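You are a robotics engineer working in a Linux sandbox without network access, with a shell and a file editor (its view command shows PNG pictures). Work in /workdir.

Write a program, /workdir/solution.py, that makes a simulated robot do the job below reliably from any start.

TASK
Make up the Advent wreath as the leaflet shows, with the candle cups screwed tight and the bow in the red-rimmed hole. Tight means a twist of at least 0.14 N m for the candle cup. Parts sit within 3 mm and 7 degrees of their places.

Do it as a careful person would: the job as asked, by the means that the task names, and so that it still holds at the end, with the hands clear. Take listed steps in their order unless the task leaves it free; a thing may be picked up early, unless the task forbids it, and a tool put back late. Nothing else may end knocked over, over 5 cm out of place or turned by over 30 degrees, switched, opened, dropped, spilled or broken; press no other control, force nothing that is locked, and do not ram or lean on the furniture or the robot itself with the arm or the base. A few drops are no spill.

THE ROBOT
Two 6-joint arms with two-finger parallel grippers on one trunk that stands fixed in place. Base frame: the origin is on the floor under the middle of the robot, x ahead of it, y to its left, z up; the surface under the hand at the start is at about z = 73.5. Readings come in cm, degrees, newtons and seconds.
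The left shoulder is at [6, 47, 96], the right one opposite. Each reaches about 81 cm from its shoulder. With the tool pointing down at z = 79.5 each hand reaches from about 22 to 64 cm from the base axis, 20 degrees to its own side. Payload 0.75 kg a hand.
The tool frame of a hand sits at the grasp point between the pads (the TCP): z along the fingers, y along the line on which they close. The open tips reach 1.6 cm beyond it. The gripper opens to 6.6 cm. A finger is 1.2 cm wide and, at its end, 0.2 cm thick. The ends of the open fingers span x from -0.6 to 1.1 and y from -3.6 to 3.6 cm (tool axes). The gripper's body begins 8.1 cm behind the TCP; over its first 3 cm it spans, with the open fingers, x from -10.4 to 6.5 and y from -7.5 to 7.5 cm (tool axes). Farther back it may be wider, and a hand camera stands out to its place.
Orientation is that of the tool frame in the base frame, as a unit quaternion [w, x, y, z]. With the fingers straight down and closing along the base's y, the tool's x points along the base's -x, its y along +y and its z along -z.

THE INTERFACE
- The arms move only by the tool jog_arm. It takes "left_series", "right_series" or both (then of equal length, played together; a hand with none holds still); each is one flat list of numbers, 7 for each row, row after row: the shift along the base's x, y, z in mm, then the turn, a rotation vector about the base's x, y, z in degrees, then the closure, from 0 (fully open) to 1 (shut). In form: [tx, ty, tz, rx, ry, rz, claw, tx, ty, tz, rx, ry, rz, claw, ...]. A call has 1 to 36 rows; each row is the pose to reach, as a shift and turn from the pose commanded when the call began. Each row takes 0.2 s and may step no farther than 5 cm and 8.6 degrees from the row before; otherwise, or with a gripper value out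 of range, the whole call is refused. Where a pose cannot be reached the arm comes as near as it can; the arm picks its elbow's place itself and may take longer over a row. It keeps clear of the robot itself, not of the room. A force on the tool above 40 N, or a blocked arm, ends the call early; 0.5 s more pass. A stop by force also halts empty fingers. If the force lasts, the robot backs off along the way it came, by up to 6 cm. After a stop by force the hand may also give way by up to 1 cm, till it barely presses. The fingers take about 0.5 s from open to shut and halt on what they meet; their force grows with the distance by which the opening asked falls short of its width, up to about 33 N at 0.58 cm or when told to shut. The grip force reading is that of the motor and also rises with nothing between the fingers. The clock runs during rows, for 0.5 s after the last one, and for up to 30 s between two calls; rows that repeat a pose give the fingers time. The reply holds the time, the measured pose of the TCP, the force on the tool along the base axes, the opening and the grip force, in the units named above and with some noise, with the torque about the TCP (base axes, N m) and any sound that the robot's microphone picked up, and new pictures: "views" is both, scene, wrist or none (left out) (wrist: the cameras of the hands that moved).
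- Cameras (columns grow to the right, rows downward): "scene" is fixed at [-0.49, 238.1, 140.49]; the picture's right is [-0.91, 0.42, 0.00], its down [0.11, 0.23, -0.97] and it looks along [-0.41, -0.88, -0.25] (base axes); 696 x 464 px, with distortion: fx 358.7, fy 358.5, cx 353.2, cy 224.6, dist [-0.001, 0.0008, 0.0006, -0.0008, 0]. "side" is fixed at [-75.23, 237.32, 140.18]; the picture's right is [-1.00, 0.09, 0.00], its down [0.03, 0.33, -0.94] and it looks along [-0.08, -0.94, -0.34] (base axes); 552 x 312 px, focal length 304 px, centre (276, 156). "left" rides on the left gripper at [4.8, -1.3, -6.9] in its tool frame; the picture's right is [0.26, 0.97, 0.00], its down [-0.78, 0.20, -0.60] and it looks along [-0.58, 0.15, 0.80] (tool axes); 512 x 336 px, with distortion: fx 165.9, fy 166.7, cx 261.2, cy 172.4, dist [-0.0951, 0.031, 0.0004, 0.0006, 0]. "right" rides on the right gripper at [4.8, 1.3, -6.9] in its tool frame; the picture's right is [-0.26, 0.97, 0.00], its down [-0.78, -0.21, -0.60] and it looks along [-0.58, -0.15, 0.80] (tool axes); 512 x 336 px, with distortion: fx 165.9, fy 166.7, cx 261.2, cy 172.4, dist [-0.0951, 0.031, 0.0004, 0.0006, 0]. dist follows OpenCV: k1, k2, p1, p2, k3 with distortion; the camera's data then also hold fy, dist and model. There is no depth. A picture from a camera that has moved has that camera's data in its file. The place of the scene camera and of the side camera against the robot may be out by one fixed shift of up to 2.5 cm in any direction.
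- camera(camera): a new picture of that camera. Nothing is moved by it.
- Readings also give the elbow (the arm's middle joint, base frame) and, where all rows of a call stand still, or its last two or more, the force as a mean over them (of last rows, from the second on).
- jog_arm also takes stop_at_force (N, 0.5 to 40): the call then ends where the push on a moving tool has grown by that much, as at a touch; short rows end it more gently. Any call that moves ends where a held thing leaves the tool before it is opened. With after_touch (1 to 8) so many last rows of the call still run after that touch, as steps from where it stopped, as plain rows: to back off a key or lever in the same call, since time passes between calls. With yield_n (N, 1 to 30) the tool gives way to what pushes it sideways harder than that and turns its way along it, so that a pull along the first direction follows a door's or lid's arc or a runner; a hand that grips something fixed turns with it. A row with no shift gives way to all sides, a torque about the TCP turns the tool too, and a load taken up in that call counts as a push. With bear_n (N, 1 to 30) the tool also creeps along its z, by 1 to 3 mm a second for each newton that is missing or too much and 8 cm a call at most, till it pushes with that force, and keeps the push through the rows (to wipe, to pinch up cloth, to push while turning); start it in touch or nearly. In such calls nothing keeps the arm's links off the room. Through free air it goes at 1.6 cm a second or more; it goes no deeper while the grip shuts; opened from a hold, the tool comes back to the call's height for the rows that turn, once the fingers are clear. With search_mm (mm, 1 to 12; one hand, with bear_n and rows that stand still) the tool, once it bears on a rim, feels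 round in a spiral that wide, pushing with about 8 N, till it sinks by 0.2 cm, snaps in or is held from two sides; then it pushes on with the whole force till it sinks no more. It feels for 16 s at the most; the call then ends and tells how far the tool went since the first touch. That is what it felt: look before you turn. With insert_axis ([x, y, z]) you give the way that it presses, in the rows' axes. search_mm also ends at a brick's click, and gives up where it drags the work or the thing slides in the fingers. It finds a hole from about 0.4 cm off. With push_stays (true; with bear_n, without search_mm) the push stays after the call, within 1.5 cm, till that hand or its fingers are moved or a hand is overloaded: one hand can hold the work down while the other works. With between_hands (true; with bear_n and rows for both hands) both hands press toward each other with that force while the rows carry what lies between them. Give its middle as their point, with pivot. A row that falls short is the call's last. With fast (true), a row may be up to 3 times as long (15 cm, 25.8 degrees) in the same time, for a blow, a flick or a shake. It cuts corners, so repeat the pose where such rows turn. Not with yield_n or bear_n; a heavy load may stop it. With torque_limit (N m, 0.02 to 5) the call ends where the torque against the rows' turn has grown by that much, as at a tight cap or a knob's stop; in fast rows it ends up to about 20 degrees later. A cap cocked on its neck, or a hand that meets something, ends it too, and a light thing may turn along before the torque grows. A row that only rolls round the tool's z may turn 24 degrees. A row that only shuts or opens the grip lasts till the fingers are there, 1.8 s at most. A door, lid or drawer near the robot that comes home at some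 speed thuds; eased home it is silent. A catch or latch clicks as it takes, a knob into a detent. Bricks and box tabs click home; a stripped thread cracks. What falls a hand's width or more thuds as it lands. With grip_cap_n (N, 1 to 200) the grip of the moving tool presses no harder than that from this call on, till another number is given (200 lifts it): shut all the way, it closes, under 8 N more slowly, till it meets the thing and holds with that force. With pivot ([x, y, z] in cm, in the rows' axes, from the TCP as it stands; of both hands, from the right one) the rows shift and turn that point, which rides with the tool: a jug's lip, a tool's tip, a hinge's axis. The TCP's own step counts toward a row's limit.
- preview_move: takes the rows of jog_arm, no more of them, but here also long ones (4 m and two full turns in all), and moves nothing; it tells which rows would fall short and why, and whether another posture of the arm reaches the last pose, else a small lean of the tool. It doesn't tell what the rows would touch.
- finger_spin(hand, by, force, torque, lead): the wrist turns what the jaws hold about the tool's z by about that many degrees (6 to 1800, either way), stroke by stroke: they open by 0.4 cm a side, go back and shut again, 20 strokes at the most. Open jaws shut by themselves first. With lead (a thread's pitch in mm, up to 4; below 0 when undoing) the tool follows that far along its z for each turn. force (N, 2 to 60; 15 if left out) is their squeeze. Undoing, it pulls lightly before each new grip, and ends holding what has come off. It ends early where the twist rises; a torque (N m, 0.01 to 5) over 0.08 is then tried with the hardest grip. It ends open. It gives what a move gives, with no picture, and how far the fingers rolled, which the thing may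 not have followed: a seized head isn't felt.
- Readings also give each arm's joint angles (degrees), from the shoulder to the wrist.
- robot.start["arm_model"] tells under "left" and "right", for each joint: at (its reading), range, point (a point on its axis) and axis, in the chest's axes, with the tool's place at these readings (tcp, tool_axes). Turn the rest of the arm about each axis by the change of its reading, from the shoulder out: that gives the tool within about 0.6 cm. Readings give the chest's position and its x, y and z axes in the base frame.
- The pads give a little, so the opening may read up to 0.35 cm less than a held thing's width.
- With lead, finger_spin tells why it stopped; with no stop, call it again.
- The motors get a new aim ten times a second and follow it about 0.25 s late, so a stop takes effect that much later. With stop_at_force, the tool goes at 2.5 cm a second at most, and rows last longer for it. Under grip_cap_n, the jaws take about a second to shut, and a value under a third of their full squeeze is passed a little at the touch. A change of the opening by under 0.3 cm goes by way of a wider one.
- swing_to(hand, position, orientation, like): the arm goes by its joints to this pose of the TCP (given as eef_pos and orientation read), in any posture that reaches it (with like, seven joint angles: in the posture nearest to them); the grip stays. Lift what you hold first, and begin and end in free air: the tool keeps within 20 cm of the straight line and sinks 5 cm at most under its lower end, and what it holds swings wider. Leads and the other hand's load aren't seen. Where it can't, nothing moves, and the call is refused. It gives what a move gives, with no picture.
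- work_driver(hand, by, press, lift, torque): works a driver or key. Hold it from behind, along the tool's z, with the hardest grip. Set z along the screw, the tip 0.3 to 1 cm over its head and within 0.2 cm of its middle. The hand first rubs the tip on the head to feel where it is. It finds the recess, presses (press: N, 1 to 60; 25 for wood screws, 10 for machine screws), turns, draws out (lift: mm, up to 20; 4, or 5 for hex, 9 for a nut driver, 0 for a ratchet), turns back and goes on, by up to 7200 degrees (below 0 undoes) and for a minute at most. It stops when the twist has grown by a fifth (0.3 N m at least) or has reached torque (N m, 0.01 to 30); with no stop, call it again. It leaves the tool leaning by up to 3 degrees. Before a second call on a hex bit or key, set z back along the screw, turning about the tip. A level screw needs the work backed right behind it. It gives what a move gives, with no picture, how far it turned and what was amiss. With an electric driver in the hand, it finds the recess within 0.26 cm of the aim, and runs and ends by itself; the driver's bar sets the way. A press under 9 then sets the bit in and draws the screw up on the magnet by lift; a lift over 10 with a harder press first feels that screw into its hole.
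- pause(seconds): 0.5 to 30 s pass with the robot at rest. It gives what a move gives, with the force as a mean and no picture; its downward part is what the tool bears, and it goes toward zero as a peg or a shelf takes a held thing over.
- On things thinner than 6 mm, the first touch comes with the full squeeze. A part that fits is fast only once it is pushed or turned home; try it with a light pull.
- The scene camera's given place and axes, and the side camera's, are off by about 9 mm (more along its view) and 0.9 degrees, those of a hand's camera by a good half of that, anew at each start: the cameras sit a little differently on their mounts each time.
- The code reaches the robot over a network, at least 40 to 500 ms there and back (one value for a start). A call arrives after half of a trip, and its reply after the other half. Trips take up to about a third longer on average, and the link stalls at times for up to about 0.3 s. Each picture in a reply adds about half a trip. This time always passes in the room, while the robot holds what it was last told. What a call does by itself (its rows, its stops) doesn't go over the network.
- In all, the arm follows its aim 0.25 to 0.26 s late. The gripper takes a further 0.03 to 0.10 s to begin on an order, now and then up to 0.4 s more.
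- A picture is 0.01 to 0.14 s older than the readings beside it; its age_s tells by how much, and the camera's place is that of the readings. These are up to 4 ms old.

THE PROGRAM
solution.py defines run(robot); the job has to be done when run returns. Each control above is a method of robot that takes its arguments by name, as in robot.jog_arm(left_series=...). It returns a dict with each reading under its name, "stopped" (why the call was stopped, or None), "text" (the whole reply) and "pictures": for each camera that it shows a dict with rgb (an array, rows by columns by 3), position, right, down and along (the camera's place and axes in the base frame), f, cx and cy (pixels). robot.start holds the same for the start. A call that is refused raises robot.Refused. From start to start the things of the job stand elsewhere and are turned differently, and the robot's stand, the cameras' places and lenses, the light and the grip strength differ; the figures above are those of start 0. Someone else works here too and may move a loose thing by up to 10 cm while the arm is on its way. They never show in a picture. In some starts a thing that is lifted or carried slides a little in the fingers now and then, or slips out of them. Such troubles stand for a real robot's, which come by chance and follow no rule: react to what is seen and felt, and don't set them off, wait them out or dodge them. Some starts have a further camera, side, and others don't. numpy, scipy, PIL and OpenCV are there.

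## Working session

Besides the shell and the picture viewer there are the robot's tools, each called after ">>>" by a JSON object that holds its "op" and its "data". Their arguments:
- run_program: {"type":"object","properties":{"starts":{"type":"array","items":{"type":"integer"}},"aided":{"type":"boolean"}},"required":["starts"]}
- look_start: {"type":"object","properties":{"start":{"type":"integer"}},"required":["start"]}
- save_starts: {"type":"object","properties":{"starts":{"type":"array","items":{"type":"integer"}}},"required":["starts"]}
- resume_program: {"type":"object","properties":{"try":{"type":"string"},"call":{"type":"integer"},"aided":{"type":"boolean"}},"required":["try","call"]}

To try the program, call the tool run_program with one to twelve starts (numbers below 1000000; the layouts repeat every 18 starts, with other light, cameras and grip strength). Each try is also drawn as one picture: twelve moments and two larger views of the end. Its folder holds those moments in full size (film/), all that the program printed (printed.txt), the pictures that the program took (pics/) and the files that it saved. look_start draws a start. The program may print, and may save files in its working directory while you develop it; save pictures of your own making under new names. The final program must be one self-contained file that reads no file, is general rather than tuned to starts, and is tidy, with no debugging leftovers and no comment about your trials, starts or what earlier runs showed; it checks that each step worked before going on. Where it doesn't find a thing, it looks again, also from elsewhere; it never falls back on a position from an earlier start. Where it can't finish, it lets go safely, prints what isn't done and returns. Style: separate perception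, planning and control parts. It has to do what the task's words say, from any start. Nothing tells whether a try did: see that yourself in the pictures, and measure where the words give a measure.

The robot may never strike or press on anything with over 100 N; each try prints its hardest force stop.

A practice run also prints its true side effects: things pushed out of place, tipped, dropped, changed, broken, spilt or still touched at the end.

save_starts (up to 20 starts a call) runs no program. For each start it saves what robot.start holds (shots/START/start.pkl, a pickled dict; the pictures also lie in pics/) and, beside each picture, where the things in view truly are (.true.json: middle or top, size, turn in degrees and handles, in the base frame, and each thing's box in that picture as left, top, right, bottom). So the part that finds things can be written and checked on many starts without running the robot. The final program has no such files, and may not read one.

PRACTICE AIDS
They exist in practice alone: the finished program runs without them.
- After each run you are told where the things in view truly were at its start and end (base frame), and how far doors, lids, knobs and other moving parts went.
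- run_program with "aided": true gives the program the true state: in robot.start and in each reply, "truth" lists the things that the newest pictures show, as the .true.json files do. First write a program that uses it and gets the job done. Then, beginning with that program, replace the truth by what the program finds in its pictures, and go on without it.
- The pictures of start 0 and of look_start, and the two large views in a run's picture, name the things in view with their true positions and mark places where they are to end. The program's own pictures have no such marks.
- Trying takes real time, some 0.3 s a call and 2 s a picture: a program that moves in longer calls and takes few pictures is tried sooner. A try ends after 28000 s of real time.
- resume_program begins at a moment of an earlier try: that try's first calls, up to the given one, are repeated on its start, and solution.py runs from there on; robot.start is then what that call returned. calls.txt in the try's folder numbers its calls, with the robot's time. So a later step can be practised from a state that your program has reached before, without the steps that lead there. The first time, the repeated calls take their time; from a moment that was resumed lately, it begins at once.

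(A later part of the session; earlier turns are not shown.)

```bash
cd /workdir; cat src/50_planning.py
```

```text
# ======================================================================
# Planning: grips, viewpoints and routes
# ======================================================================

OPEN = 6.6
# For each kind: heights to grip at, leans of the hand that show the camera its foot (the best first), the grip's
# force, the tilt at which it rests on the board, and how far it goes into its place.
Handling = collections.namedtuple("Handling", "heights leans squeeze rest depth")
PICK_LEANS = (45, 52, 38, 60, 67)
CANDLE_LEANS = (45, 35, 25, 55, 65)
HANDLING = {
    "cup": Handling((2.05, 2.25, 2.45), (0, 10, -10, 18, -18, 26, -26), 40, 0, 0.75),
    "bow": Handling((3.1,), PICK_LEANS, 40, 48, 2.2),
    "cone": Handling((3.55,), PICK_LEANS, 40, 93, 2.2),
    "gold": Handling((4.22,), PICK_LEANS, 20, 71, 2.2),
    "red": Handling((4.22,), PICK_LEANS, 20, 71, 2.2),
    "purple": Handling((5.5, 7, 8.5, 10), CANDLE_LEANS, 20, 0, 2.2),
    "pink": Handling((5.5, 7, 8.5, 10), CANDLE_LEANS, 20, 0, 2.2),
}
CAMERA = np.array([4.8, 0.0, -6.9])
CUP_PAD = np.array([0.12, 0.0, 1.0])
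SWING_GAP = 4.8
STAND_OFF = 4.5
Move = collections.namedtuple("Move", "cost side part grip pose goal")


def width_of(kind):
    shape = SHAPES[kind]
    return 2 * float(shape.radius(HANDLING[kind].heights[0] - shape.middle))


def opening(kind):
    return min(round(width_of(kind) + 1.1, 1), OPEN)


def way_out(axes):
    """The direction in which open fingers leave what lies between them."""
    return unit(UP - axes[..., 1] * axes[..., 2, 1, None] - axes[..., 2])


@functools.cache
def grips_for(kind, seating):
    """Ways to hold a part, as its pose in the tool frame, and a cost for each."""
    shape, handling = SHAPES[kind], HANDLING[kind]
    points, radii = hand_spheres(round(width_of(kind) + 0.7, 1))
    grips, costs = [], []
    leans = handling.leans if seating else range(-120, 121, 15)
    pads = [CUP_PAD] if kind == "cup" else [(0.15, 0, back) for back in (0, 0.45, 0.9)]
    skews = (0,) if seating else (0, 25, -25, 45, -45) if kind in BAUBLES else (0, 15, -15) if kind in PICKS else (0,)
    for lean, aside, height, pad in itertools.product(leans, skews, handling.heights, pads):
        axis = about_y(lean) @ about(0, aside) @ -UP
        grip = Part(kind, pad + (shape.middle - height) * axis, axis)
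        sight = grip.foot - 2 * axis - CAMERA
        if np.all(grip.distance(points) > radii - 0.1) and (not seating or sight[0] < 0.08 * sight[2]):
            grips.append(grip)
            costs.append(1.5 * (pad[2] - pads[0][2]) ** 2 + (height - handling.heights[0]) / (1 if kind == "cup" else 6)
                         + seating * abs(lean - leans[0]) / (10 if kind == "cup" else 40)
                         + abs(aside) / (40 if kind in BAUBLES else 8))
    return grips, np.array(costs)


class Planner:
    """Chooses hand poses that the arms reach in a good posture and clear of everything."""

    SPINS = np.arange(0, 360, 15)

    def __init__(self, arms, world):
        self.arms, self.world = arms, world
        self.leeway = 0.15
        self.alone = False
        self.shunned = []

    def body(self, side, q, gap, held=None):
        """Spheres round an arm, its hand and what that holds, for many postures."""
        places, axes, joints, _ = self.arms.kinematics[side].chain(q)
        centres, radii = hand_spheres(round(gap, 1))
        if held is not None:
            centres, radii = (np.concatenate(pair) for pair in zip((centres, radii), held.spheres()))
        shares = np.linspace(0.2, 1, 5)[:, None]
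        links = [joints[:, None, i] + shares * (joints[:, None, i + 1] - joints[:, None, i]) for i in (1, 2)]
        points = np.concatenate([places[:, None] + centres @ np.swapaxes(axes, 1, 2), *links], axis=1)
        return points, np.r_[radii, [5.0] * 5, [4.0] * 5]

    def arm_distance(self, side, points):
        """From an arm as it stands."""
        (theirs,), radii = self.body(side, self.arms.joints(side)[None], self.arms.gap(side), self.arms.held[side])
        distance = np.full(len(points), 50.0)
        near = np.all((points > theirs.min(axis=0) - 12) & (points < theirs.max(axis=0) + 12), axis=1)
        if near.any():
            distance[near] = (cdist(points[near], theirs) - radii).min(axis=1)
        return distance

    def clearance(self, side, q, gap, held=None, without=(), give=0.0):
        points, radii = self.body(side, q, gap, held)
        flat = points.reshape(-1, 3)
        distance = self.world.distance(flat, without, give)
        if not self.alone:
            distance = np.minimum(distance, self.arm_distance(other(side), flat) - 1.0)
        return (distance.reshape(len(q), -1) - radii).min(axis=1)

    def posture(self, side, q):
        """A cost that keeps the arm from its limits and from a straight elbow or wrist."""
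        cost = (1.5 * ramp(q[..., 2], 50, 24) + ramp(q[..., 2], 135, 160) + 1.5 * ramp(q[..., 4], 40, 18)
                + np.abs(q[..., 3]) / 120 + ramp(np.abs(q[..., 5]), 140, 175))
        allowed = self.arms.kinematics[side].allows(q, 9) & (q[..., 2] > 24) & (q[..., 2] < 160) & (q[..., 4] > 18)
        return np.where(allowed, cost, np.inf)

    def joints(self, side, places, axes):
        return self.arms.kinematics[side].solutions(places, axes)[0]

    def work_cost(self, side, places, axes, gap, without):
        """Cost of many poses for taking or leaving a part, with the ways in and out."""
        back = way_out(axes)
        stations = [self.joints(side, places + shift, axes) for shift in (0, 1.5 * back, STAND_OFF * back, 2.5 * UP, 5 * UP)]
        postures = np.array([self.posture(side, q) for q in stations])
        cost = np.where((axes[:, 2, 2] < -0.2) & np.isfinite(postures).all(axis=0), postures[0], np.inf)
        for place, turned in self.shunned:
            cost += 3 * ramp(norm(places - place), 7, 4) * ramp(np.sum(axes * turned, axis=(1, 2)), 2.3, 2.9)
        room = np.full(len(cost), 0.8)
        for q in stations:
            live = np.flatnonzero(np.isfinite(cost) & (room > -self.leeway))
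            if len(live):
                room[live] = np.minimum(room[live], self.clearance(side, q[live], gap, None, without, 0.25))
        return np.where(room > -self.leeway, cost + 4 * (0.8 - room) ** 2, np.inf)

    def best_poses(self, side, part, grips, without=(), watch=None, like=None):
        """For each grip, the cost, place and axes of the best hand pose round a part; the camera may have to see a
        point, and the axes to stay like given ones."""
        own = frame(np.array([grip.axis for grip in grips]), [0.0, 1.0, 0.0])
        spins = self.SPINS if like is None else self.SPINS / 2 - 90
        start = frame(part.axis, None if like is None else like[:, 1])
        axes = ((start @ about_z(spins)) @ np.swapaxes(own, 1, 2)[:, None]).reshape(-1, 3, 3)
        places = part.centre - apply(axes, np.repeat([grip.centre for grip in grips], len(spins), axis=0))
        cost = self.work_cost(side, places, axes, opening(part.kind), without)
        if like is not None:
            cost += np.tile(np.abs(spins) / 20 + 0.5 * (spins != 0), len(grips))
        elif watch is not None and part.kind == "cup":
            free = np.isfinite(cost).reshape(len(grips), -1)
            sweep = sum(np.cumprod([np.roll(free, way * step, axis=1) for step in (1, 2, 3)], axis=0).sum(axis=0)
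                        for way in (1, -1))
            cost += 5 * ramp(sweep.ravel(), 6, 2)
        live = np.flatnonzero(np.isfinite(cost))
        if watch is not None and len(live):
            cameras = places[live] + axes[live] @ CAMERA + (HANDLING[part.kind].depth + 0.5) * UP
            elbows = self.joints(side, places[live], axes[live])[:, 2]
            cost[live] += 6 * ramp(self.sight_room(cameras, watch), 0.6, 0.0) + 6 * ramp(elbows, 44, 30)
        best = np.argmin(cost.reshape(len(grips), -1), axis=1) + len(spins) * np.arange(len(grips))
        return cost[best], places[best], axes[best]

    def sight_room(self, cameras, target, arm=None, without=()):
        """How far the lines from cameras to a target stay from everything."""
        steps = np.linspace(2.2, norm(cameras - target), 12).T
        points = (target + steps[..., None] * unit(cameras - target)[:, None]).reshape(-1, 3)
        room = self.world.distance(points, without)
        if arm is not None:
            room = np.minimum(room, self.arm_distance(arm, points))
        return room.reshape(len(cameras), -1).min(axis=1)

    def seating(self, side, site, grips, like=None):
        """Best poses in which a hand leaves a part at its site."""
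        kind = grips[0].kind
        seat = self.world.seat(site, kind)
        mouth = seat.foot + HANDLING[kind].depth * UP
        return self.best_poses(side, seat.moved(0.6 * (kind in PICKS) * UP, np.eye(3)), grips, (), mouth, like)

    def sweep(self, side, cup, pivot, axes):
        """Between which turns about a cup's axis a hand best works, with its pads on a pivot."""
        spins = np.arange(-180, 181, 5)
        turned = about_z(spins) @ axes
        q = self.joints(side, pivot - turned @ CUP_PAD, turned)
        cost = self.posture(side, q)
        cost[:-1][np.abs(np.diff(q, axis=0)).max(axis=1) > 25] = np.inf
        live = np.flatnonzero(np.isfinite(cost))
        cost[live[self.clearance(side, q[live], SWING_GAP, None, (cup,)) < 0]] = np.inf
        cost[spins == 0] = min(cost[spins == 0], 2)
        runs, _ = ndimage.label(np.isfinite(cost))
        usable = np.flatnonzero(runs == runs[spins == 0])
        count = min(len(usable), 27)
        first = np.argmin(np.convolve(cost[usable] + np.abs(spins[usable]) / 200, np.ones(count), "valid"))
        return spins[usable[first]], spins[usable[first + count - 1]]

    def carry(self, side, part, grips, costs, goal=None):
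        """The best move that takes a part with one of some grips, each with its further cost."""
        usable = np.flatnonzero(np.isfinite(costs))
        if not len(usable):
            return Move(np.inf, side, part, None, None, goal)
        cost, places, axes = self.best_poses(side, part, [grips[index] for index in usable], (part,))
        best = np.argmin(cost + costs[usable])
        return Move(cost[best] + costs[usable[best]], side, part, grips[usable[best]], (places[best], axes[best]), goal)

    def rests(self, part):
        """Poses on the board, in or beside the wreath, in which a part may be put down for a new grip."""
        tilt = HANDLING[part.kind].rest
        spots = [(0, 0), (-3, 0), (0, 3.5), (0, -3.5), (3, 0), (-13, 15), (-13, -15), (-3, 21), (-3, -21)]
        for spot, azimuth in itertools.product(spots, range(0, 360, 45) if tilt else [0]):
            axis = heading(azimuth) * np.sin(tilt * RAD) + UP * np.cos(tilt * RAD)
            rest = Part(part.kind, [*(self.world.centre[:2] + spot), self.world.board + part.shape.depth(axis)], axis)
            points, radii = rest.spheres()
            points[:, 2] = self.world.board + 2.4
            if np.all(self.world.distance(points, (part,)) > np.minimum(radii + 1.0, 2.3)):
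                yield rest

    def next_move(self, site, parts):
        """The best move of one of some parts to a site or, if none gets there, to where it can be gripped anew."""
        grips, costs = grips_for(parts[0].kind, True)
        at_site = {side: costs + self.seating(side, site, grips)[0] for side in SIDES}

        def direct(part):
            return min((self.carry(side, part, grips, at_site[side]) for side in SIDES), key=lambda move: move.cost)

        best = min(map(direct, parts), key=lambda move: move.cost)
        if best.cost < (3.5 if parts[0].kind == "cup" else 8):
            return best
        any_grips, any_costs = grips_for(parts[0].kind, False)
        takes = [(side, part, *self.best_poses(side, part, any_grips, (part,))) for side in SIDES for part in parts]
        takes = sorted(takes, key=lambda take: np.min(take[2] + any_costs))[:3]
        onward = [(direct(rest).cost + norm(rest.centre - self.world.centre) / 15, rest) for rest in self.rests(parts[0])]
        for further, rest in sorted(onward, key=lambda pair: pair[0]):
            for side, part, cost, places, axes in takes:
                usable = np.flatnonzero(further + 2.5 + cost + any_costs < best.cost)
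                if len(usable):
                    total = further + 2.5 + (cost + any_costs)[usable] + self.best_poses(
                        side, rest, [any_grips[index] for index in usable], (part,))[0]
                    index = usable[np.argmin(total)]
                    if total.min() < best.cost:
                        best = Move(total.min(), side, part, any_grips[index], (places[index], axes[index]), rest)
        return best if np.isfinite(best.cost) else None

    def regrip(self, cup):
        """The best move that grips a cup where it stands on its stud."""
        grips, costs = grips_for("cup", True)
        moves = []
        for side in SIDES:
            cost, places, axes = self.best_poses(side, cup, grips, (cup,), cup.centre + 3 * UP)
            best = np.argmin(cost + costs)
            moves.append(Move((cost + costs)[best], side, cup, grips[best], (places[best], axes[best]), None))
        best = min(moves, key=lambda move: move.cost)
        return best if np.isfinite(best.cost) else None

    def somewhere(self, side):
        """The handiest rest for what a hand holds, even one in which it won't stay."""
        held = self.arms.held[side].moved(*self.arms.pose(side))
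        rests = list(self.rests(held))
        rests += [Part(held.kind, np.r_[rest.centre[:2], self.world.board + held.shape.depth(held.axis)], held.axis)
                  for rest in rests[::8]]
        costs = [self.best_poses(side, rest.moved(0.8 * UP, np.eye(3)), [self.arms.held[side]])[0][0]
                 + norm(rest.centre - self.world.centre) / 15 + abs(rest.tilt - HANDLING[held.kind].rest) / 10
                 for rest in rests]
        return rests[np.argmin(costs)] if rests else None

    def outlooks(self, side, targets, sights, distances):
        """Postures, at random, whose camera sees targets from given directions clear of the fingers, with costs."""
        count = len(sights)
        rays = unit(np.c_[-np.tan(RANDOM.uniform(6, 18, count) * RAD), RANDOM.uniform(-0.3, 0.3, count), np.ones(count)])
        axes = frame(-sights, scatter(1, count)) @ np.swapaxes(frame(rays), 1, 2)
        cameras = targets + sights * distances[:, None]
        q = self.joints(side, cameras - axes @ self.arms.calibration.mount(side)[0], axes)
        cost = self.posture(side, q) + np.abs(q - self.arms.joints(side)).max(axis=1) / 150
        live = np.flatnonzero(np.isfinite(cost))
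        if len(live):
            room = self.clearance(side, q[live], self.arms.coming_gap(side))
            cost[live] = np.where(room > 0.8, cost[live] + ramp(room, 2, 0.8), np.inf)
        return q, cameras, axes, np.nan_to_num(cost, nan=np.inf, posinf=np.inf)

    def vantage(self, side, target, distance, dislike, without=()):
        """The route to where a hand sees a target; dislike gives a cost to each direction from the target."""
        sights = unit(scatter(1, 20000))
        sights = sights[sights[:, 2] > 0.25]
        sights = sights[RANDOM.choice(np.argsort(dislike(sights))[:len(sights) // 2], 7000)]
        distances = distance * RANDOM.uniform(1, 1.7, len(sights))
        q, cameras, _, cost = self.outlooks(side, target, sights, distances)
        cost = 0.5 * cost + dislike(sights) + 4 * (distances / distance - 1)
        live = np.argsort(cost)[:600]
        cost = cost[live] + 8 * ramp(self.sight_room(cameras[live], target, other(side), without), 0.7, 0.0)
        for _ in range(6):
            best = q[live[np.argmin(cost)]]
            route = self.try_route(side, best) if np.isfinite(cost.min()) else None
            if route is not None:
                return route
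            cost[norm(q[live] - best) < 40] = np.inf
        return None

    def survey_pose(self, side, like, points, need, earlier):
        """The posture whose view, like a given one, adds most to earlier ones of what needs seeing; and how much."""
        count = 3000
        targets = points[RANDOM.choice(len(points), count, p=need / need.sum())] + scatter([6, 6, 0], count)
        sights = unit(UP + scatter([0.45, 0.45, 0], count))
        q, cameras, axes, cost = self.outlooks(side, targets, sights, RANDOM.uniform(20, 30, count))
        live = np.argsort(cost)[:900]
        shown, sights = showing(like, points, cameras[live] - axes[live] @ CAMERA, axes[live])
        gain = np.nan_to_num(np.minimum(shown * novelty(sights, earlier), need).sum(axis=1) / (1 + 0.1 * cost[live]))
        return q[live[gain.argmax()]], gain.max()

    def escape(self, side):
        """A short shift that takes a hand away from whatever it is near; what it holds goes straight up."""
        (place, axes), held = self.arms.pose(side), self.arms.held[side]
        ways = [way_out(axes), UP, -axes[:, 2], unit(self.arms.kinematics[side].shoulder - place + 30 * UP)]

        def room(way):
            q = self.joints(side, place + np.outer([1.5, 3, STAND_OFF], way), axes)
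            return -np.inf if np.isnan(q).any() else np.minimum(self.clearance(side, q, self.arms.gap(side), held), 0.5).sum()

        return STAND_OFF * (UP if held is not None and np.isfinite(room(UP)) else max(ways, key=room))

    def route(self, side, goal):
        """Postures between which an arm moves straight in its joints to reach a goal untouched; None if there are none."""
        routes = (self.try_route(side, goal, room) for room in (1.5, 1.5, 1.0, 0.7, 0.5))
        return next((route for route in routes if route is not None), None)

    def try_route(self, side, goal, room=1.5):
        """A route over some postures drawn at random, which leaves so much room except near its ends."""
        arm, gap, held = self.arms.kinematics[side], self.arms.coming_gap(side), self.arms.held[side]
        ends = np.array([self.arms.joints(side), goal])
        places, axes = arm.forward(ends)
        shifts = [length * way for way in (UP, -axes[..., 2], unit(arm.shoulder - places + 30 * UP)) for length in (4, 8, 14)]
        lifted = np.vstack([self.joints(side, places + shift, axes) for shift in shifts])
        shares = RANDOM.uniform(0, 1, (60, 1))
        between = ends[0] + shares * (ends[1] - ends[0]) + RANDOM.normal(size=(60, 6)) * [12, 12, 15, 10, 15, 10] - [0, 12, 0, 0, 0, 0]
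        nodes = np.vstack([lifted, between])
        nodes = np.vstack([ends, nodes[np.isfinite(self.posture(side, nodes))]])
        rooms = self.clearance(side, nodes, gap, held)

        def free(a, b):
            path = np.linspace(nodes[a], nodes[b], 3 + int(np.abs(nodes[a] - nodes[b]) @ [1, 1, 0.8, 0.3, 0.4, 0.2] / 1.2))
            from_ends = norm(arm.forward(path)[0][:, None] - places)
            return np.all(self.clearance(side, path, gap, held) > np.minimum(
                room, (rooms[:2] - 0.25 + 0.25 * from_ends).min(axis=1)))

        lengths = 15 + norm((nodes[:, None] - nodes) * [1, 1, 1, 0.4, 0.5, 0.3])
        cramped = 2 + np.flatnonzero(rooms[2:] < room - 0.5)
        lengths[cramped] = lengths[:, cramped] = 0
        checked = set()
        for _ in range(400):
            distance, towards = dijkstra(lengths, indices=1, return_predecessors=True)
            if not np.isfinite(distance[0]):
                break
            way = [0]
            while way[-1] != 1:
                way.append(towards[way[-1]])
            for a, b in zip(way, way[1:]):
                if (a, b) not in checked and not free(a, b):
                    lengths[a, b] = lengths[b, a] = 0
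                    break
                checked.add((a, b))
            else:
                return nodes[way[1:]]
        return None
```

```bash
cd /workdir; cat src/60_control.py
```

```text
# ======================================================================
# Control: moving the arms in true coordinates
# ======================================================================

class Trouble(Exception):
    """Something went otherwise than planned, and the step has to begin afresh."""


class Arms:
    """Turns true joint paths into rows, allowing for zero errors, sag and the joints' dead band."""

    SAG = np.array([0.17, 0.15])
    DEAD_BAND = np.array([0.27, 0.12, 0.38, 0.12, 0.12, 0.25])
    LOADED_BAND = 0.085
    ROWS = 36

    def __init__(self, robot, kinematics, calibration):
        self.robot, self.kinematics, self.calibration = robot, kinematics, calibration
        self.reply = robot.start
        self.aim = {side: self.reading(side) - self.sag(side, self.reading(side)) for side in SIDES}
        self.claw = dict.fromkeys(SIDES, 0.0)
        self.held = dict.fromkeys(SIDES)

    def reading(self, side):
        """Joint readings, sharpened by the finer reading of the tool's place."""
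        q = np.array(self.reply[side + "_joint angles"], float)[Kinematics.MOVING]
        place, _, pivots, spins = self.kinematics[side].chain(q)
        jacobian = np.cross(spins, place - pivots).T * RAD
        miss = np.array(self.reply[side + "_eef_pos"]) - place
        return q + jacobian.T @ np.linalg.solve(jacobian @ jacobian.T + 0.1 * np.eye(3), miss)

    def joints(self, side):
        q = self.reading(side)
        return q + self.calibration.joint_error(side, q)

    def pose(self, side):
        return self.kinematics[side].forward(self.joints(side))

    def gap(self, side):
        return self.reply[side + "_finger_gap"]

    def coming_gap(self, side):
        return self.gap(side) if self.claw[side] == 1 else OPEN * (1 - self.claw[side])

    def slipped(self, side):
        return self.held[side] is not None and self.gap(side) < 0.55 * width_of(self.held[side].kind)

    def force(self, side):  # dev
        return np.array(self.reply[side + "_wrist_force"])  # dev

    def sag(self, side, q):
        return np.r_[0, self.SAG * self.kinematics[side].load(q), 0, 0, 0]

    def dead_band(self, side, q):
        return self.DEAD_BAND + np.r_[0, self.LOADED_BAND * abs(self.kinematics[side].load(q)[0]), 0, 0, 0, 0]

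    def resync(self, side):
        """Bring the idea of the commanded joints within the dead band of where the arm rests."""
        q = self.reading(side)
        rest, room = q - self.sag(side, q), self.dead_band(side, q) + 0.1
        self.aim[side] = np.clip(self.aim[side], rest - room, rest + room)

    def views(self):
        pictures = self.reply["pictures"]
        return {side: self.calibration.adopt(View(pictures[side], side, self.reading(side), self.gap(side)))
                for side in SIDES if side in pictures}

    def look(self, sides):
        """Pictures from some hands, once they stand still."""
        still = {side + "_series": 2 * ([0.0] * 6 + [self.claw[side]]) for side in sides}
        self.reply = self.robot.jog_arm(**still, views="wrist")
        return self.views()

    def commands(self, side, path):
        """Commanded joints that bring the true joints along a path."""
        q = self.reading(side)
        play = self.aim[side] - q + self.sag(side, q)
        commands = []
        for true in path:
            wanted = true - self.calibration.joint_error(side, true)
            step = wanted - q
            share = np.clip(np.abs(step) / 0.08, 0, 1)
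            play = play + share * (np.sign(step) * self.dead_band(side, wanted) - play)
            q = wanted
            commands.append(q - self.sag(side, q) + play)
        return commands

    def subdivide(self, side, commands, pace):
        """Add commands in between so that no row is longer than the pace allows."""
        forward = self.kinematics[side].forward
        dense, previous = [], self.aim[side]
        for q in commands:
            fine = np.linspace(previous, q, 2 + int(np.abs(q - previous).max() / 2))
            poses = [forward(point) for point in fine]
            cost = np.cumsum([0] + [max(norm(b[0] - a[0]) / 4.5, norm(turn_vector(b[1] @ a[1].T)) / 7.8,
                                        np.abs(fine[1] - fine[0]).max() / 10) / pace
                                    for a, b in zip(poses, poses[1:])]) + 1e-6 * np.arange(len(fine))
            shares = np.interp(np.linspace(0, cost[-1], 1 + int(np.ceil(cost[-1])))[1:], cost,
                               np.linspace(0, 1, len(fine)))
            dense += [previous + share * (q - previous) for share in shares]
            previous = q
        return dense

    def send(self, side, commands, picture=False, **options):
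        """Play commanded joints as rows. Returns False if they were stopped."""
        forward = self.kinematics[side].forward
        for first in range(0, len(commands), self.ROWS):
            chunk = commands[first:first + self.ROWS]
            origin, axes = forward(self.aim[side])
            series = [float(value) for place, turned in map(forward, chunk)
                      for value in (*(10 * (place - origin)), *turn_vector(turned @ axes.T), self.claw[side])]
            if picture and first + self.ROWS >= len(commands):
                options["views"] = "wrist"
            self.reply = self.robot.jog_arm(**{side + "_series": series}, **options)
            self.aim[side] = chunk[-1]
            if self.reply["stopped"]:
                self.resync(side)
                return False
        return True

    def follow(self, side, path, pace=1.0, settle=1, learn=0.5, **options):
        """Run a true joint path; in free air, learn from where it ends. Returns False if it was stopped."""
        commands = self.subdivide(side, self.commands(side, path), pace)
        if not self.send(side, commands + commands[-1:] * settle, **options):
            return False
        self.aim[side] = self.aim[side] - learn * np.clip(path[-1] - self.joints(side), -1.5, 1.5)
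        return True

    def line(self, side, place, axes=None, step=1.5):
        """True joint path along a straight line from the present pose, or None if it leaves the reach."""
        origin, start = self.pose(side)
        spin = np.zeros(3) if axes is None else turn_vector(axes @ start.T)
        count = int(np.ceil(max(norm(place - origin) / step, norm(spin) / 6, 1e-3)))
        path, previous = [], self.joints(side)
        for share in np.arange(1, count + 1) / count:
            previous = self.kinematics[side].inverse(origin + share * (place - origin), turn(share * spin) @ start,
                                                     previous)
            if previous is None:
                return None
            path.append(previous)
        return path

    def point(self, side, local):
        place, axes = self.pose(side)
        return place + axes @ local

    def nudge(self, side, shift=(0, 0, 0), spin=(0, 0, 0), rows=1, hold=0, **options):
        """Plain rows from the commanded pose, for work in contact."""
        shift, spin = np.asarray(shift, float), np.asarray(spin, float)
        shares = np.minimum(np.arange(1, rows + hold + 1) / rows, 1)
        series = [float(value) for share in shares for value in (*(10 * share * shift), *(share * spin),
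                                                                  self.claw[side])]
        place, axes = self.kinematics[side].forward(self.aim[side])
        aim = self.kinematics[side].inverse(place + shift, turn(spin) @ axes, self.aim[side])
        if aim is not None:
            self.aim[side] = aim
        self.reply = self.robot.jog_arm(**{side + "_series": series}, **options)
        if self.reply["stopped"] or "bear_n" in options:
            self.resync(side)
        return self.reply

    def set_gap(self, side, gap, hold=1, **options):
        self.claw[side] = float(np.clip(1 - gap / OPEN, 0, 1))
        return self.nudge(side, hold=hold, **options)

    def slide(self, side, shift, pace=0.4, **options):
        """Shift the tool along a straight line. Returns False if it can't or was stopped."""
        path = self.line(side, self.pose(side)[0] + shift)
        return path is not None and self.follow(side, path, pace, **options)

    def lower(self, side, local, depth, lag):
        """Go down in small steps till a point has sunk by a depth or trails its command by a lag. Returns how far."""
        start, asked, sunk = self.point(side, local)[2], 0.0, 0.0
        while sunk < depth and asked - sunk < lag:
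            self.nudge(side, -0.25 * UP, rows=2)
            asked, sunk = asked + 0.25, start - self.point(side, local)[2]
            trace("      lower", asked, round(sunk, 2), self.point(side, local), self.force(side), self.gap(side))  # dev
        return sunk


class Plumb:
    """Lands a held part's foot on a spot. Each joint always arrives from one side, so errors repeat and are learnt."""

    BACK_OFF = np.array([0.5, 0.4, 0.5, 0.7, 0.5, 0.7])

    def __init__(self, arms, side, axes):
        self.arms, self.side, self.axes = arms, side, axes
        self.error, self.rehearsals = np.zeros(3), 0
        place, _, pivots, spins = arms.kinematics[side].chain(arms.joints(side))
        rising = np.linalg.solve(np.vstack([np.cross(spins, place - pivots).T, spins.T]), np.r_[UP, 0, 0, 0])
        self.back_off = np.copysign(self.BACK_OFF, rising)

    def foot(self):
        return self.arms.point(self.side, self.arms.held[self.side].foot)

    def down(self, goal, run):
        """Postures that bring the foot straight down onto a goal."""
        place, q = goal - self.error - self.axes @ self.arms.held[self.side].foot, self.arms.joints(self.side)
        path = [self.arms.kinematics[self.side].inverse(place + height * UP, self.axes, q)
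                for height in np.linspace(run, 0, 1 + int(np.ceil(run / 0.3)))]
        if any(posture is None for posture in path):
            raise Trouble("out of reach")
        return path

    def land(self, goal, run):
        """Rise, back off and come down the last run to a goal. Returns how far from it the foot ends."""
        arms, side = self.arms, self.side
        rise = arms.line(side, arms.pose(side)[0] + max(goal[2] + run - self.foot()[2], 0.1) * UP, step=0.7) or []
        path = self.down(goal, run)
        if not arms.follow(side, rise + 2 * [path[0] + self.back_off] + path, learn=0):
            raise Trouble(arms.reply["stopped"])
        return self.foot() - goal

    def rehearse(self, goal, run):
        miss = self.land(goal, run)
        self.rehearsals += 1
        self.error += miss * max(0.6, 1 / self.rehearsals)
        return miss

    def sway(self, depth, width):
        """Go on down by a depth while the last joint, which has least play, swings the foot to and fro."""
        arms, side = self.arms, self.side
        place, axes = arms.kinematics[side].forward(arms.aim[side])
        low = arms.kinematics[side].inverse(place - depth * UP, axes, arms.aim[side])
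        if low is None:
            raise Trouble("out of reach")
        rows = np.arange(1, 19)
        commands = np.linspace(arms.aim[side], low, len(rows) + 1)[1:]
        swing = min(width / max(abs(arms.held[side].foot[0]), 0.3) / RAD, 8.5)
        commands[:, 5] += swing * np.minimum(1, np.minimum(rows / 3, (19 - rows) / 6)) * np.sin(rows * np.pi / 3)
        if not arms.send(side, [*commands, low]):
            raise Trouble(arms.reply["stopped"])

    def feel(self, mouth):
        """Touch a stud's top with the cup's rim, then feel round for the way onto it. Returns whether the cup sank."""
        beside = 0.5 * frame(UP, self.axes[:, 1])[:, 1]
        self.land(mouth + beside - 0.4 * UP, 1.6)
        top = self.foot()[2]
        trace("    touched", 10 * (self.foot() - mouth) @ frame(UP, self.axes[:, 1]))  # dev
        self.land(mouth - 0.3 * UP, 1.8)
        trace("    landed", 10 * (self.foot() - mouth) @ frame(UP, self.axes[:, 1]), self.arms.force(self.side))  # dev
        self.arms.nudge(self.side, rows=2, bear_n=4, search_mm=4, insert_axis=[0, 0, -1])
        trace("    felt", 10 * (self.foot() - mouth) @ frame(UP, self.axes[:, 1]), said(self.arms.reply))  # dev
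        return self.foot()[2] < top - 0.27

    def enter(self, mouth):
        """Lower the foot into a mouth, and on till it is home. Returns False if it stands on the rim instead."""
        kind = self.arms.held[self.side].kind
        for _ in range(3):
            miss = self.rehearse(mouth + 0.25 * UP, 1.5)
            trace("    dry", 10 * miss)  # dev
            if norm(miss) < 0.1:
                break
        if kind == "cup":
            return self.feel(mouth)
        self.land(mouth - 0.3 * UP, 2.05)
        trace("    landed", 10 * (self.foot() - mouth) @ frame(UP, self.axes[:, 1]), self.arms.force(self.side))  # dev
        for depth, width, least in ((0.25, 0.45, 0.35), (0.8, 0.2, 0.85)):
            self.sway(depth, width)
            trace("    swayed", 10 * (self.foot() - mouth) @ frame(UP, self.axes[:, 1]), self.arms.force(self.side))  # dev
            if self.foot()[2] > mouth[2] - least:
                return False
        home = mouth[2] - HANDLING[kind].depth + (0.3 if kind in PICKS else -0.1)
        for _ in range(3):
            if self.foot()[2] > home + 0.15:
                self.sway(min(self.foot()[2] - home, 0.6), 0.1)
                trace("    in", 10 * (self.foot() - mouth) @ frame(UP, self.axes[:, 1]), self.arms.force(self.side))  # dev
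        return True


class Screwing:
    """Turns a cup clockwise stroke by stroke, learning from each where its axis is."""

    RUN_IN, RISE, PUSH = 8.0, 0.5, 0.2
    THREAD = 1000.0
    # Twists (N m) over that of turning freely: still loose, suspect, tight, tight with a margin, and tight for certain.
    LOOSE, SUSPECT, ENOUGH, TIGHT, FIRM = 0.08, 0.11, 0.16, 0.2, 0.26

    def __init__(self, arms, side, pivot, span, turned):
        self.arms, self.side, self.pivot, self.turned = arms, side, pivot, turned
        self.axes = arms.pose(side)[1]
        self.ends = span[0], span[1] - self.RUN_IN
        self.free = []

    def angle(self):
        return turn_vector(self.arms.pose(self.side)[1] @ self.axes.T)[2]

    def miss(self):
        return self.arms.point(self.side, CUP_PAD) - self.pivot

    def twist(self):
        """The torque of the wrist's last joint, its own friction included."""
        return -np.dot(self.arms.reply[self.side + "_wrist_torque"], self.arms.pose(self.side)[1][:, 2])

    def excess(self):
        return self.twist() - np.median(self.free)

    def path(self, angles, heights, step):
        """Postures through some angles and heights."""
        stations = np.r_[0, np.cumsum(np.maximum(np.ceil(np.abs(np.diff(angles)) / step), 1))]
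        path, q = [], self.arms.joints(self.side)
        for station in np.arange(stations[-1]) + 1:
            axes = about_z(np.interp(station, stations, angles)) @ self.axes
            place = self.pivot + np.interp(station, stations, heights) * UP - axes @ CUP_PAD
            q = self.arms.kinematics[self.side].inverse(place, axes, q)
            if q is None:
                raise Trouble("out of reach")
            path.append(q)
        return path

    def wind_back(self):
        """Let go, swing back, and grip anew."""
        arms, side, start = self.arms, self.side, self.ends[1]
        arms.set_gap(side, SWING_GAP, hold=0)
        if not self.free:
            arms.resync(side)
        for _ in range(4):
            now = self.angle()
            path = self.path([now, now, start + self.RUN_IN, start], [0, self.RISE, self.RISE, 0], 7.5)
            path.insert(-2, path[-3])
            ran = arms.follow(side, path, learn=0.7)
            trace("      back", ran, self.miss(), arms.force(side))  # dev
            if ran and norm(self.miss()) < 0.2:
                break
        if not ran or norm(self.miss()) > 0.45:
            raise Trouble("the fingers can't get round the cup")
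        self.free.append(self.twist())
        arms.set_gap(side, 0, hold=0, grip_cap_n=40)
        if not 0.85 < arms.gap(side) / width_of("cup") < 1.15:
            raise Trouble("the fingers missed the cup")

    def turn(self, most, step=4.0, **options):
        """Turn on by an angle, or to the end of the stroke. Returns False if that was stopped."""
        start, before = self.angle(), self.miss()
        push = self.PUSH if most > 20 else self.PUSH / 2
        path = self.path([start, max(self.ends[0], start - most)], [-self.PUSH / 2, -push], step)
        ran = self.arms.follow(self.side, path, settle=0, learn=0, **options)
        swept = self.angle() - start
        self.turned -= swept
        trace("    turned %d %d" % (-swept, self.turned), ran, "twist %.2f excess %.2f" % (self.twist(), self.excess()), before, self.miss(), self.arms.gap(self.side), self.pivot)  # dev
        if swept < -45:
            spin = about_z(swept)[:2, :2]
            axis = np.linalg.solve(np.eye(2) - spin, self.miss()[:2] - spin @ before[:2])
            self.pivot = self.pivot + np.r_[np.clip(0.5 * axis, -0.2, 0.2), 0]
        return ran

    def stroke(self):
        """One stroke, begun gently. Returns whether the cup turned freely all the way."""
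        self.wind_back()
        for most, torque in ((12, 0.3), (360, 0.12)):
            if not self.turn(most, torque_limit=torque) or self.excess() > self.SUSPECT + 0.1 * (len(self.free) < 3):
                return False
            self.free.append(self.twist())
        return True

    def creep(self):
        """Turn in small steps. Returns the twist that the cup bore at the end."""
        twists = []
        while len(twists) < 10:
            if self.angle() < self.ends[0] + 4:
                self.wind_back()
            self.turn(4, 2)
            twists.append(self.excess())
            if len(twists) >= 2 and min(twists[-2:]) > self.FIRM:
                return min(twists[-2:])
            if len(twists) >= 3 and np.mean(twists[-3:]) > self.TIGHT:
                break
            if len(twists) >= 4 and np.mean(twists[-4:]) < self.LOOSE:
                break
        return np.mean(twists[-3:])

    def tighten(self):
        """Screw the cup down till fresh grips in a row find it tight; more of them if that comes before the thread's
        end. Returns whether they did."""
        twists, limit = [], self.turned + 1.6 * self.THREAD
        while self.turned < limit:
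            if twists:
                self.wind_back()
            elif self.stroke():
                continue
            twist = self.creep()
            trace("    crept", twist, len(self.free), np.median(self.free))  # dev
            twists = twists + [twist] if twist > self.SUSPECT else []
            spare = len(twists) - (2 if self.turned > self.THREAD else 5)
            if spare >= 0 and np.mean(twists[-2:]) > self.TIGHT or spare >= 2 and np.mean(twists[-4:]) > self.ENOUGH:
                return True
        return False
```

```bash
cd /workdir; sed -n 1,330p src/70_task.py
```

```text
# ======================================================================
# The job
# ======================================================================

TABLE = 73.5
# The leaflet's steps in their order, as sites and the parts that go there; far sites come before near ones.
STEPS = [(8, "cup"), (5, "cup"), (12, "cup"), (1, "cup"), (0, "bow"),
         (9, "cone"), (11, "cone"), (4, "cone"), (2, "cone"), (7, "gold"), (6, "gold"), (10, "red"), (3, "red"),
         (8, "purple"), (5, "purple"), (12, "pink"), (1, "purple")]
KIT = collections.Counter(kind for _, kind in STEPS)
OUTWARD = {"left": 1, "right": -1}


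class Job:
    def __init__(self, robot):
        self.kinematics = {side: Kinematics(robot.start, side) for side in SIDES}
        self.calibration = Calibration(self.kinematics, TABLE)
        self.arms = Arms(robot, self.kinematics, self.calibration)
        self.troubles = Trouble, robot.Refused
        self.homes = {side: self.kinematics[side].inverse([28, 36 * OUTWARD[side], TABLE + 29], tool_axes(0))
                      for side in SIDES}
        self.world = self.planner = None
        self.white, self.open_views = {}, {}
        self.attempted = self.lost = None
        self.troubles_in_a_row, self.spinning, self.turned = 0, False, 0.0

    # ---- Getting about

    def travel(self, side, route, picture=False):
        """Go through the postures of a route."""
        if route is None:
            raise Trouble("no way to move the %s arm" % side)
        pace = 1.0 if self.arms.held[side] is None else 0.7
        for leg, posture in enumerate(route, 1):
            last = leg == len(route)
            if not self.arms.follow(side, [posture], pace, settle=2 * last, picture=picture and last):
                raise Trouble(self.arms.reply["stopped"])
        trace("    travel", side, len(route), route[-1].round(), (self.arms.joints(side) - route[-1]).round(1))  # dev
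        (place, axes), (wanted, wanted_axes) = self.arms.pose(side), self.kinematics[side].forward(route[-1])
        if norm(place - wanted) > 2.5 or norm(turn_vector(axes @ wanted_axes.T)) > 8:
            raise Trouble("the %s arm fell short" % side)
        self.check_grip(side)

    def reach(self, side, place, axes, picture=False):
        goal = self.planner.joints(side, place, axes)
        if np.isnan(goal).any():
            raise Trouble("out of reach")
        self.travel(side, self.planner.route(side, goal), picture)

    def slide(self, side, shift, pace=0.4, **options):
        if not self.arms.slide(side, shift, pace, **options):
            raise Trouble(self.arms.reply["stopped"] or "out of reach")
        self.check_grip(side)

    def park(self, side):
        if np.abs(self.arms.joints(side) - self.homes[side]).max() > 5:
            self.travel(side, self.planner.route(side, self.homes[side]))

    def check_grip(self, side):
        if self.arms.slipped(side):
            raise Trouble("the %s slipped out" % self.arms.held[side].kind)

    # ---- Looking

    def seen(self, views):
        """Views with their material maps, and with the other hand's fingers masked unless behind what it holds."""
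        for side, view in views.items():
            (place, axes), holds = self.arms.pose(other(side)), self.arms.held[other(side)] is not None
            signs = [sign for sign in (1, -1) if not holds or sign * (view.place - place) @ axes[:, 1] > -1]
            views[side] = covered(prepared(view, self.white[side]),
                                  finger_hulls(place, axes, self.arms.gap(other(side)), signs))
        return views

    def look_from(self, side, route):
        self.travel(side, route, picture=True)
        return self.seen(self.arms.views())[side]

    def calibrate(self):
        """Find the wreath, and learn each arm's errors by looking at its marks from many sides."""
        arms, calibration = self.arms, self.calibration
        views = list(arms.views().values())
        for view in views:
            calibration.observe(view)

        def glance(side, place, axes):
            posture = self.kinematics[side].inverse(place, axes)
            if posture is not None and arms.follow(side, [posture], settle=2, picture=True):
                views.append(arms.views()[side])
                calibration.observe(views[-1])

        for side, out in OUTWARD.items():
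            arms.follow(other(side), [self.homes[other(side)]])
            arms.claw[side] = 0.6
            for x, y, azimuth in itertools.product((34, 40), (5, -8, 18), (0, -50)):
                if not calibration.found:
                    glance(side, [x, out * y, TABLE + 30], tool_axes(out * azimuth))
            for x, y, z, azimuth, lean, roll in (
                    (-5, 8, 20.5, 0, 0, 0), (-5, 8, 18.5, -110, 0, 0), (-7, 3, 15.5, 45, 0, 0), (-10, 4, 12.5, -30, 20, 0),
                    (-2, -1, 14.5, -50, 28, 0), (-6, 14, 16.5, 0, 0, -25), (-12, 14, 17.5, 0, 0, 18)):
                if calibration.found:
                    glance(side, calibration.values[:3] + [x, out * y, z],
                           about_z(out * azimuth) @ about(0, out * roll) @ tool_axes(0, lean))
        arms.follow("right", [self.homes["right"]])
        if not calibration.found:
            raise Trouble("the wreath is not to be seen")
        self.world = World(calibration)
        self.planner = Planner(arms, self.world)
        middle = self.world.centre - World.RIM * UP
        self.white = {side: board_chroma([view for view in views if view.side == side], middle) for side in SIDES}
        views = [prepared(calibration.locate(view), self.white[view.side]) for view in views]
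        self.open_views = {view.side: view for view in views[:2]}
        return views

    def scan(self, views, centre=None, radius=0.0):
        """Add to some views till they show the table, or what lies round a centre, and all that looks like an unknown
        part from several sides."""
        world, views = self.world, list(views)
        sides = [side for side in SIDES if self.arms.held[side] is None]
        points = world.level(1.5)[::12, ::12].reshape(-1, 3)
        reaches = np.array([norm((points - self.kinematics[side].shoulder)[:, :2]) for side in sides])
        wanted = (reaches.min(axis=0) < 74) & (world.fixed_distance(points + 4 * UP) > -2.5)
        if centre is not None:
            wanted &= norm((points - centre)[:, :2]) < radius
        for index, side in enumerate(sides):
            mine = points[wanted & (reaches.argmin(axis=0) == index)]
            for _ in range(20 * (len(mine) > 3)):
                earlier, need = [], 1.3 + (2.7 * hints(views, world, mine) if views else np.zeros(len(mine)))
                for view in views:
                    shown, sights = showing(view, mine)
                    need = np.maximum(need - (shown * novelty(sights, earlier))[0], 0)
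                    earlier += [(shown, sights)] * bool(shown.any())
                if need.sum() < 4:
                    break
                try:
                    self.park(other(side))
                    self.arms.claw[side] = 0.0
                    posture, gain = self.planner.survey_pose(side, self.open_views[side], mine, need, earlier)
                    trace("    scan", side, round(need.sum()), round(gain), len(mine))  # dev
                    if gain < 3 + 0.012 * len(mine):
                        break
                    views.append(self.look_from(side, self.planner.route(side, posture)))
                except self.troubles as trouble:
                    trace("  SCAN TROUBLE", trouble)  # dev
                    self.back_away(side)
        return views

    def missing(self):
        known = self.world.parts() + [held for held in self.arms.held.values() if held is not None]
        return KIT - collections.Counter(part.kind for part in known)

    def survey(self, views):
        """Map the table and find all the parts."""
        world = self.world
        views = self.scan(views)
        world.map_leaflet(views)
        world.loose = detect(views, world, KIT, world.area)
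        trace("survey0", len(views), self.missing(), keep=(views, copy.deepcopy(world)))  # dev
        if self.missing():
            views += self.search()
        world.map_ground(views)
        trace("survey", len(views), self.missing(), keep=(views, copy.deepcopy(world)))  # dev

    def search(self, centre=None, radius=14.0):
        """Look afresh for the parts that aren't accounted for, round a centre or everywhere. Returns the views."""
        views = self.scan([], centre, radius)
        if views:
            self.world.loose += detect(views, self.world, self.missing(), self.world.area)
        trace("search", centre, len(views), self.missing(), keep=(views, copy.deepcopy(self.world)))  # dev
        return views

    def inspect(self, side, part):
        """A loose part as two close views show it."""
        world, views = self.world, []
        rivals = [rival for rival in world.parts(part) if norm(rival.centre - part.centre) < 12]

        def dislike(sights):
            cost = ((angle_between(sights, UP) - (55 if part.kind in CANDLES else 38)) / 18) ** 2
            for view in views:
                cost += 4 * ramp(angle_between(sights, view.place - part.centre), 60, 15)
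            for rival in rivals:
                centres, radii = rival.spheres()
                gaps = norm(np.cross(sights[:, None], centres - part.centre)) - radii - part.shape.width
                cost += 1.5 * ramp(gaps.min(axis=1), 0.7, -1)
            return cost

        self.park(other(side))
        self.arms.claw[side] = 0.4
        for _ in range(2):
            views.append(self.look_from(side, self.planner.vantage(side, part.centre, 13 + part.shape.middle, dislike, (part,))))
        if world.on_wreath(part.centre):
            self.track(without(views, [part]))
        found = fit_resting(part.kind, views, part.centre, world, rivals)
        trace("  inspect", part.kind, found.centre, found.centre - part.centre, round(found.tilt), round(found.quality, 2), keep=(views, found, part, rivals))  # dev
        world.loose.remove(part)
        if found.quality < 0.3 or any(rival.distance(found.centre) < 0 for rival in rivals):
            self.lost = part.centre
            raise Trouble("the %s is no longer there" % part.kind)
        world.loose.append(found)
        if norm(found.centre - part.centre) > 2:
            raise Trouble("the %s has moved" % part.kind)
        for rival in rivals:
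            if rival in world.loose and norm(rival.centre - found.centre) < 8:
                better = fit_resting(rival.kind, views, rival.centre, world, world.parts(rival))
                trace("    rival", rival.kind, better.centre - rival.centre, round(rival.tilt), round(better.tilt), round(rival.quality, 2), round(better.quality, 2))  # dev
                if better.quality > max(0.5, 0.8 * rival.quality) and norm(better.centre - rival.centre) < 1.5:
                    world.loose[world.loose.index(rival)] = better
        return found

    def track(self, views, slide=1.2, twist=4.0):
        """Follow the wreath, which slides on the board when it is worked on."""
        shift, turned = fit_wreath(views, self.world, slide, twist)
        self.world.centre, self.world.yaw = self.world.centre + shift, self.world.yaw + turned

    def find_wreath(self):
        """Measure anew where the wreath lies, however far it went."""
        views = self.scan([], self.world.centre, 24)
        if views:
            self.world.centre = ring_centre(views, self.world)
            self.track(views, 1.0, 30)
            self.track(views, 0.6, 4)
        trace("  wreath", self.world.centre, self.world.yaw, keep=(views, copy.deepcopy(self.world)))  # dev

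    # ---- Taking and leaving parts

    def plan(self, planning, *arguments):
        """The best move by a way of planning, as if the idle arm were parked; with less room if there is no other."""
        self.planner.alone = True
        for self.planner.leeway in (0.15, 0.5, 1.0):
            move = planning(*arguments)
            if move is not None:
                break
        self.planner.alone = False
        return move

    def choose(self, site, kind):
        """The part to go on with, freshly measured: one that is on the wreath already, else the handiest."""
        world = self.world

        def spare():
            return [part for part in world.loose if part.kind == kind and not any(
                world.sits(part, there) for there, its in STEPS if its == kind and there != site)]

        if not spare():
            self.search()
        parts = sorted(spare(), key=lambda part: norm(part.centre - world.site(site)))
        if not parts:
            raise Trouble("no %s to be found" % kind)
        first = [part for part in parts if world.on_wreath(part.centre)]
        move = None if first else self.plan(self.planner.next_move, site, parts)
        if move is not None:
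            return self.inspect(move.side, move.part)
        part = (first or parts)[0]
        return self.inspect(min(SIDES, key=lambda side: norm(self.kinematics[side].shoulder - part.centre)), part)

    def grasp(self, move):
        """Close the fingers on a part, as planned."""
        if move is None:
            raise Trouble("the part is out of reach")
        arms, world = self.arms, self.world
        side, part, (place, axes) = move.side, move.part, move.pose
        trace("  move", side, round(move.cost, 1), self.planner.leeway, move.grip.centre, move.grip.axis, move.goal and move.goal.centre)  # dev
        self.park(other(side))
        self.attempted = move.pose
        arms.claw[side] = 1 - opening(part.kind) / OPEN
        self.reach(side, place + STAND_OFF * way_out(axes), axes, picture=True)
        view = among(self.seen(arms.views())[side], part.kind, part.centre, world.parts(part))
        shift, fits = offset_of(part, view, 0.7)
        trace("  pregrasp", shift, round(fits, 2), keep=([view], part.moved(shift, np.eye(3))))  # dev
        if fits < 0.15:
            raise Trouble("the %s has moved" % part.kind)
        place = place + shift * [1, 1, 0.5]
        for back in (1.8, 0.0):
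            self.slide(side, place + back * way_out(axes) - arms.pose(side)[0], 0.3, learn=0.8 * (back > 0))
        trace("  at", arms.pose(side)[0] - place, arms.force(side))  # dev
        miss = (arms.pose(side)[0] - place) @ axes
        arms.set_gap(side, 0, hold=3, grip_cap_n=HANDLING[part.kind].squeeze)
        trace("  gap", arms.gap(side), arms.reply[side + "_grasp_force"])  # dev
        if not 0.7 < arms.gap(side) / width_of(part.kind) < 1.2:
            raise Trouble("the fingers missed the %s" % part.kind)
        world.loose.remove(part)
        arms.held[side] = move.grip.moved(-miss * [1, 0, 1], np.eye(3))

    def let_go(self, side):
        """Open the fingers and draw them away."""
        arms = self.arms
        arms.set_gap(side, min(arms.gap(side) + 1.2, OPEN), hold=2)
        arms.resync(side)
        self.slide(side, STAND_OFF * way_out(arms.pose(side)[1]), 0.3)

    def hand_over(self, side, part):
        """Count what a hand holds as loose again, in a given pose."""
        self.arms.held[side] = None
        self.world.loose.append(part)
        return part

    def put_down(self, side, rest):
        """Set the held part on the board."""
        if rest is None:
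            raise Trouble("nowhere to put it down")
        arms = self.arms
        tool = arms.pose(side)
        views = list(self.seen(arms.look([side])).values())
        found = fit_held(arms.held[side].moved(*tool), views, tool, 0.6)
        trace("  in hand", found.within(*tool).centre - arms.held[side].centre, angle_between(found.within(*tool).axis, arms.held[side].axis), round(found.quality, 2), keep=(views, found))  # dev
        if found.quality > 0.3 and found.kind in PICKS:
            arms.held[side] = found.within(*tool)
        held = arms.held[side]
        for lift in (0.0, 0.4, 0.8, 1.5):
            (cost,), (place,), (axes,) = self.planner.best_poses(side, rest.moved(lift * UP, np.eye(3)), [held])
            if np.isfinite(cost):
                break
        else:
            raise Trouble("no way to put the %s down" % held.kind)
        self.attempted = place, axes
        self.reach(side, place + 4 * UP, axes)
        self.slide(side, place + 0.9 * UP - arms.pose(side)[0], 0.3, learn=0)
        arms.lower(side, np.zeros(3), 2.2 + lift, 0.3)
        self.hand_over(side, Part(held.kind, np.r_[held.moved(*arms.pose(side)).centre[:2], rest.centre[2]], rest.axis))
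        self.let_go(side)

    # ---- Fitting parts to the wreath

    def sightings(self, side, site, part):
        """Both hands' views, lined up on a site, and how far the site lies from where it was thought to be."""
        views = self.seen(self.arms.look(SIDES))
        own, far = views[side], views[other(side)]
        masked = without((own, far), [part], 0.12)
        self.track(masked)
```

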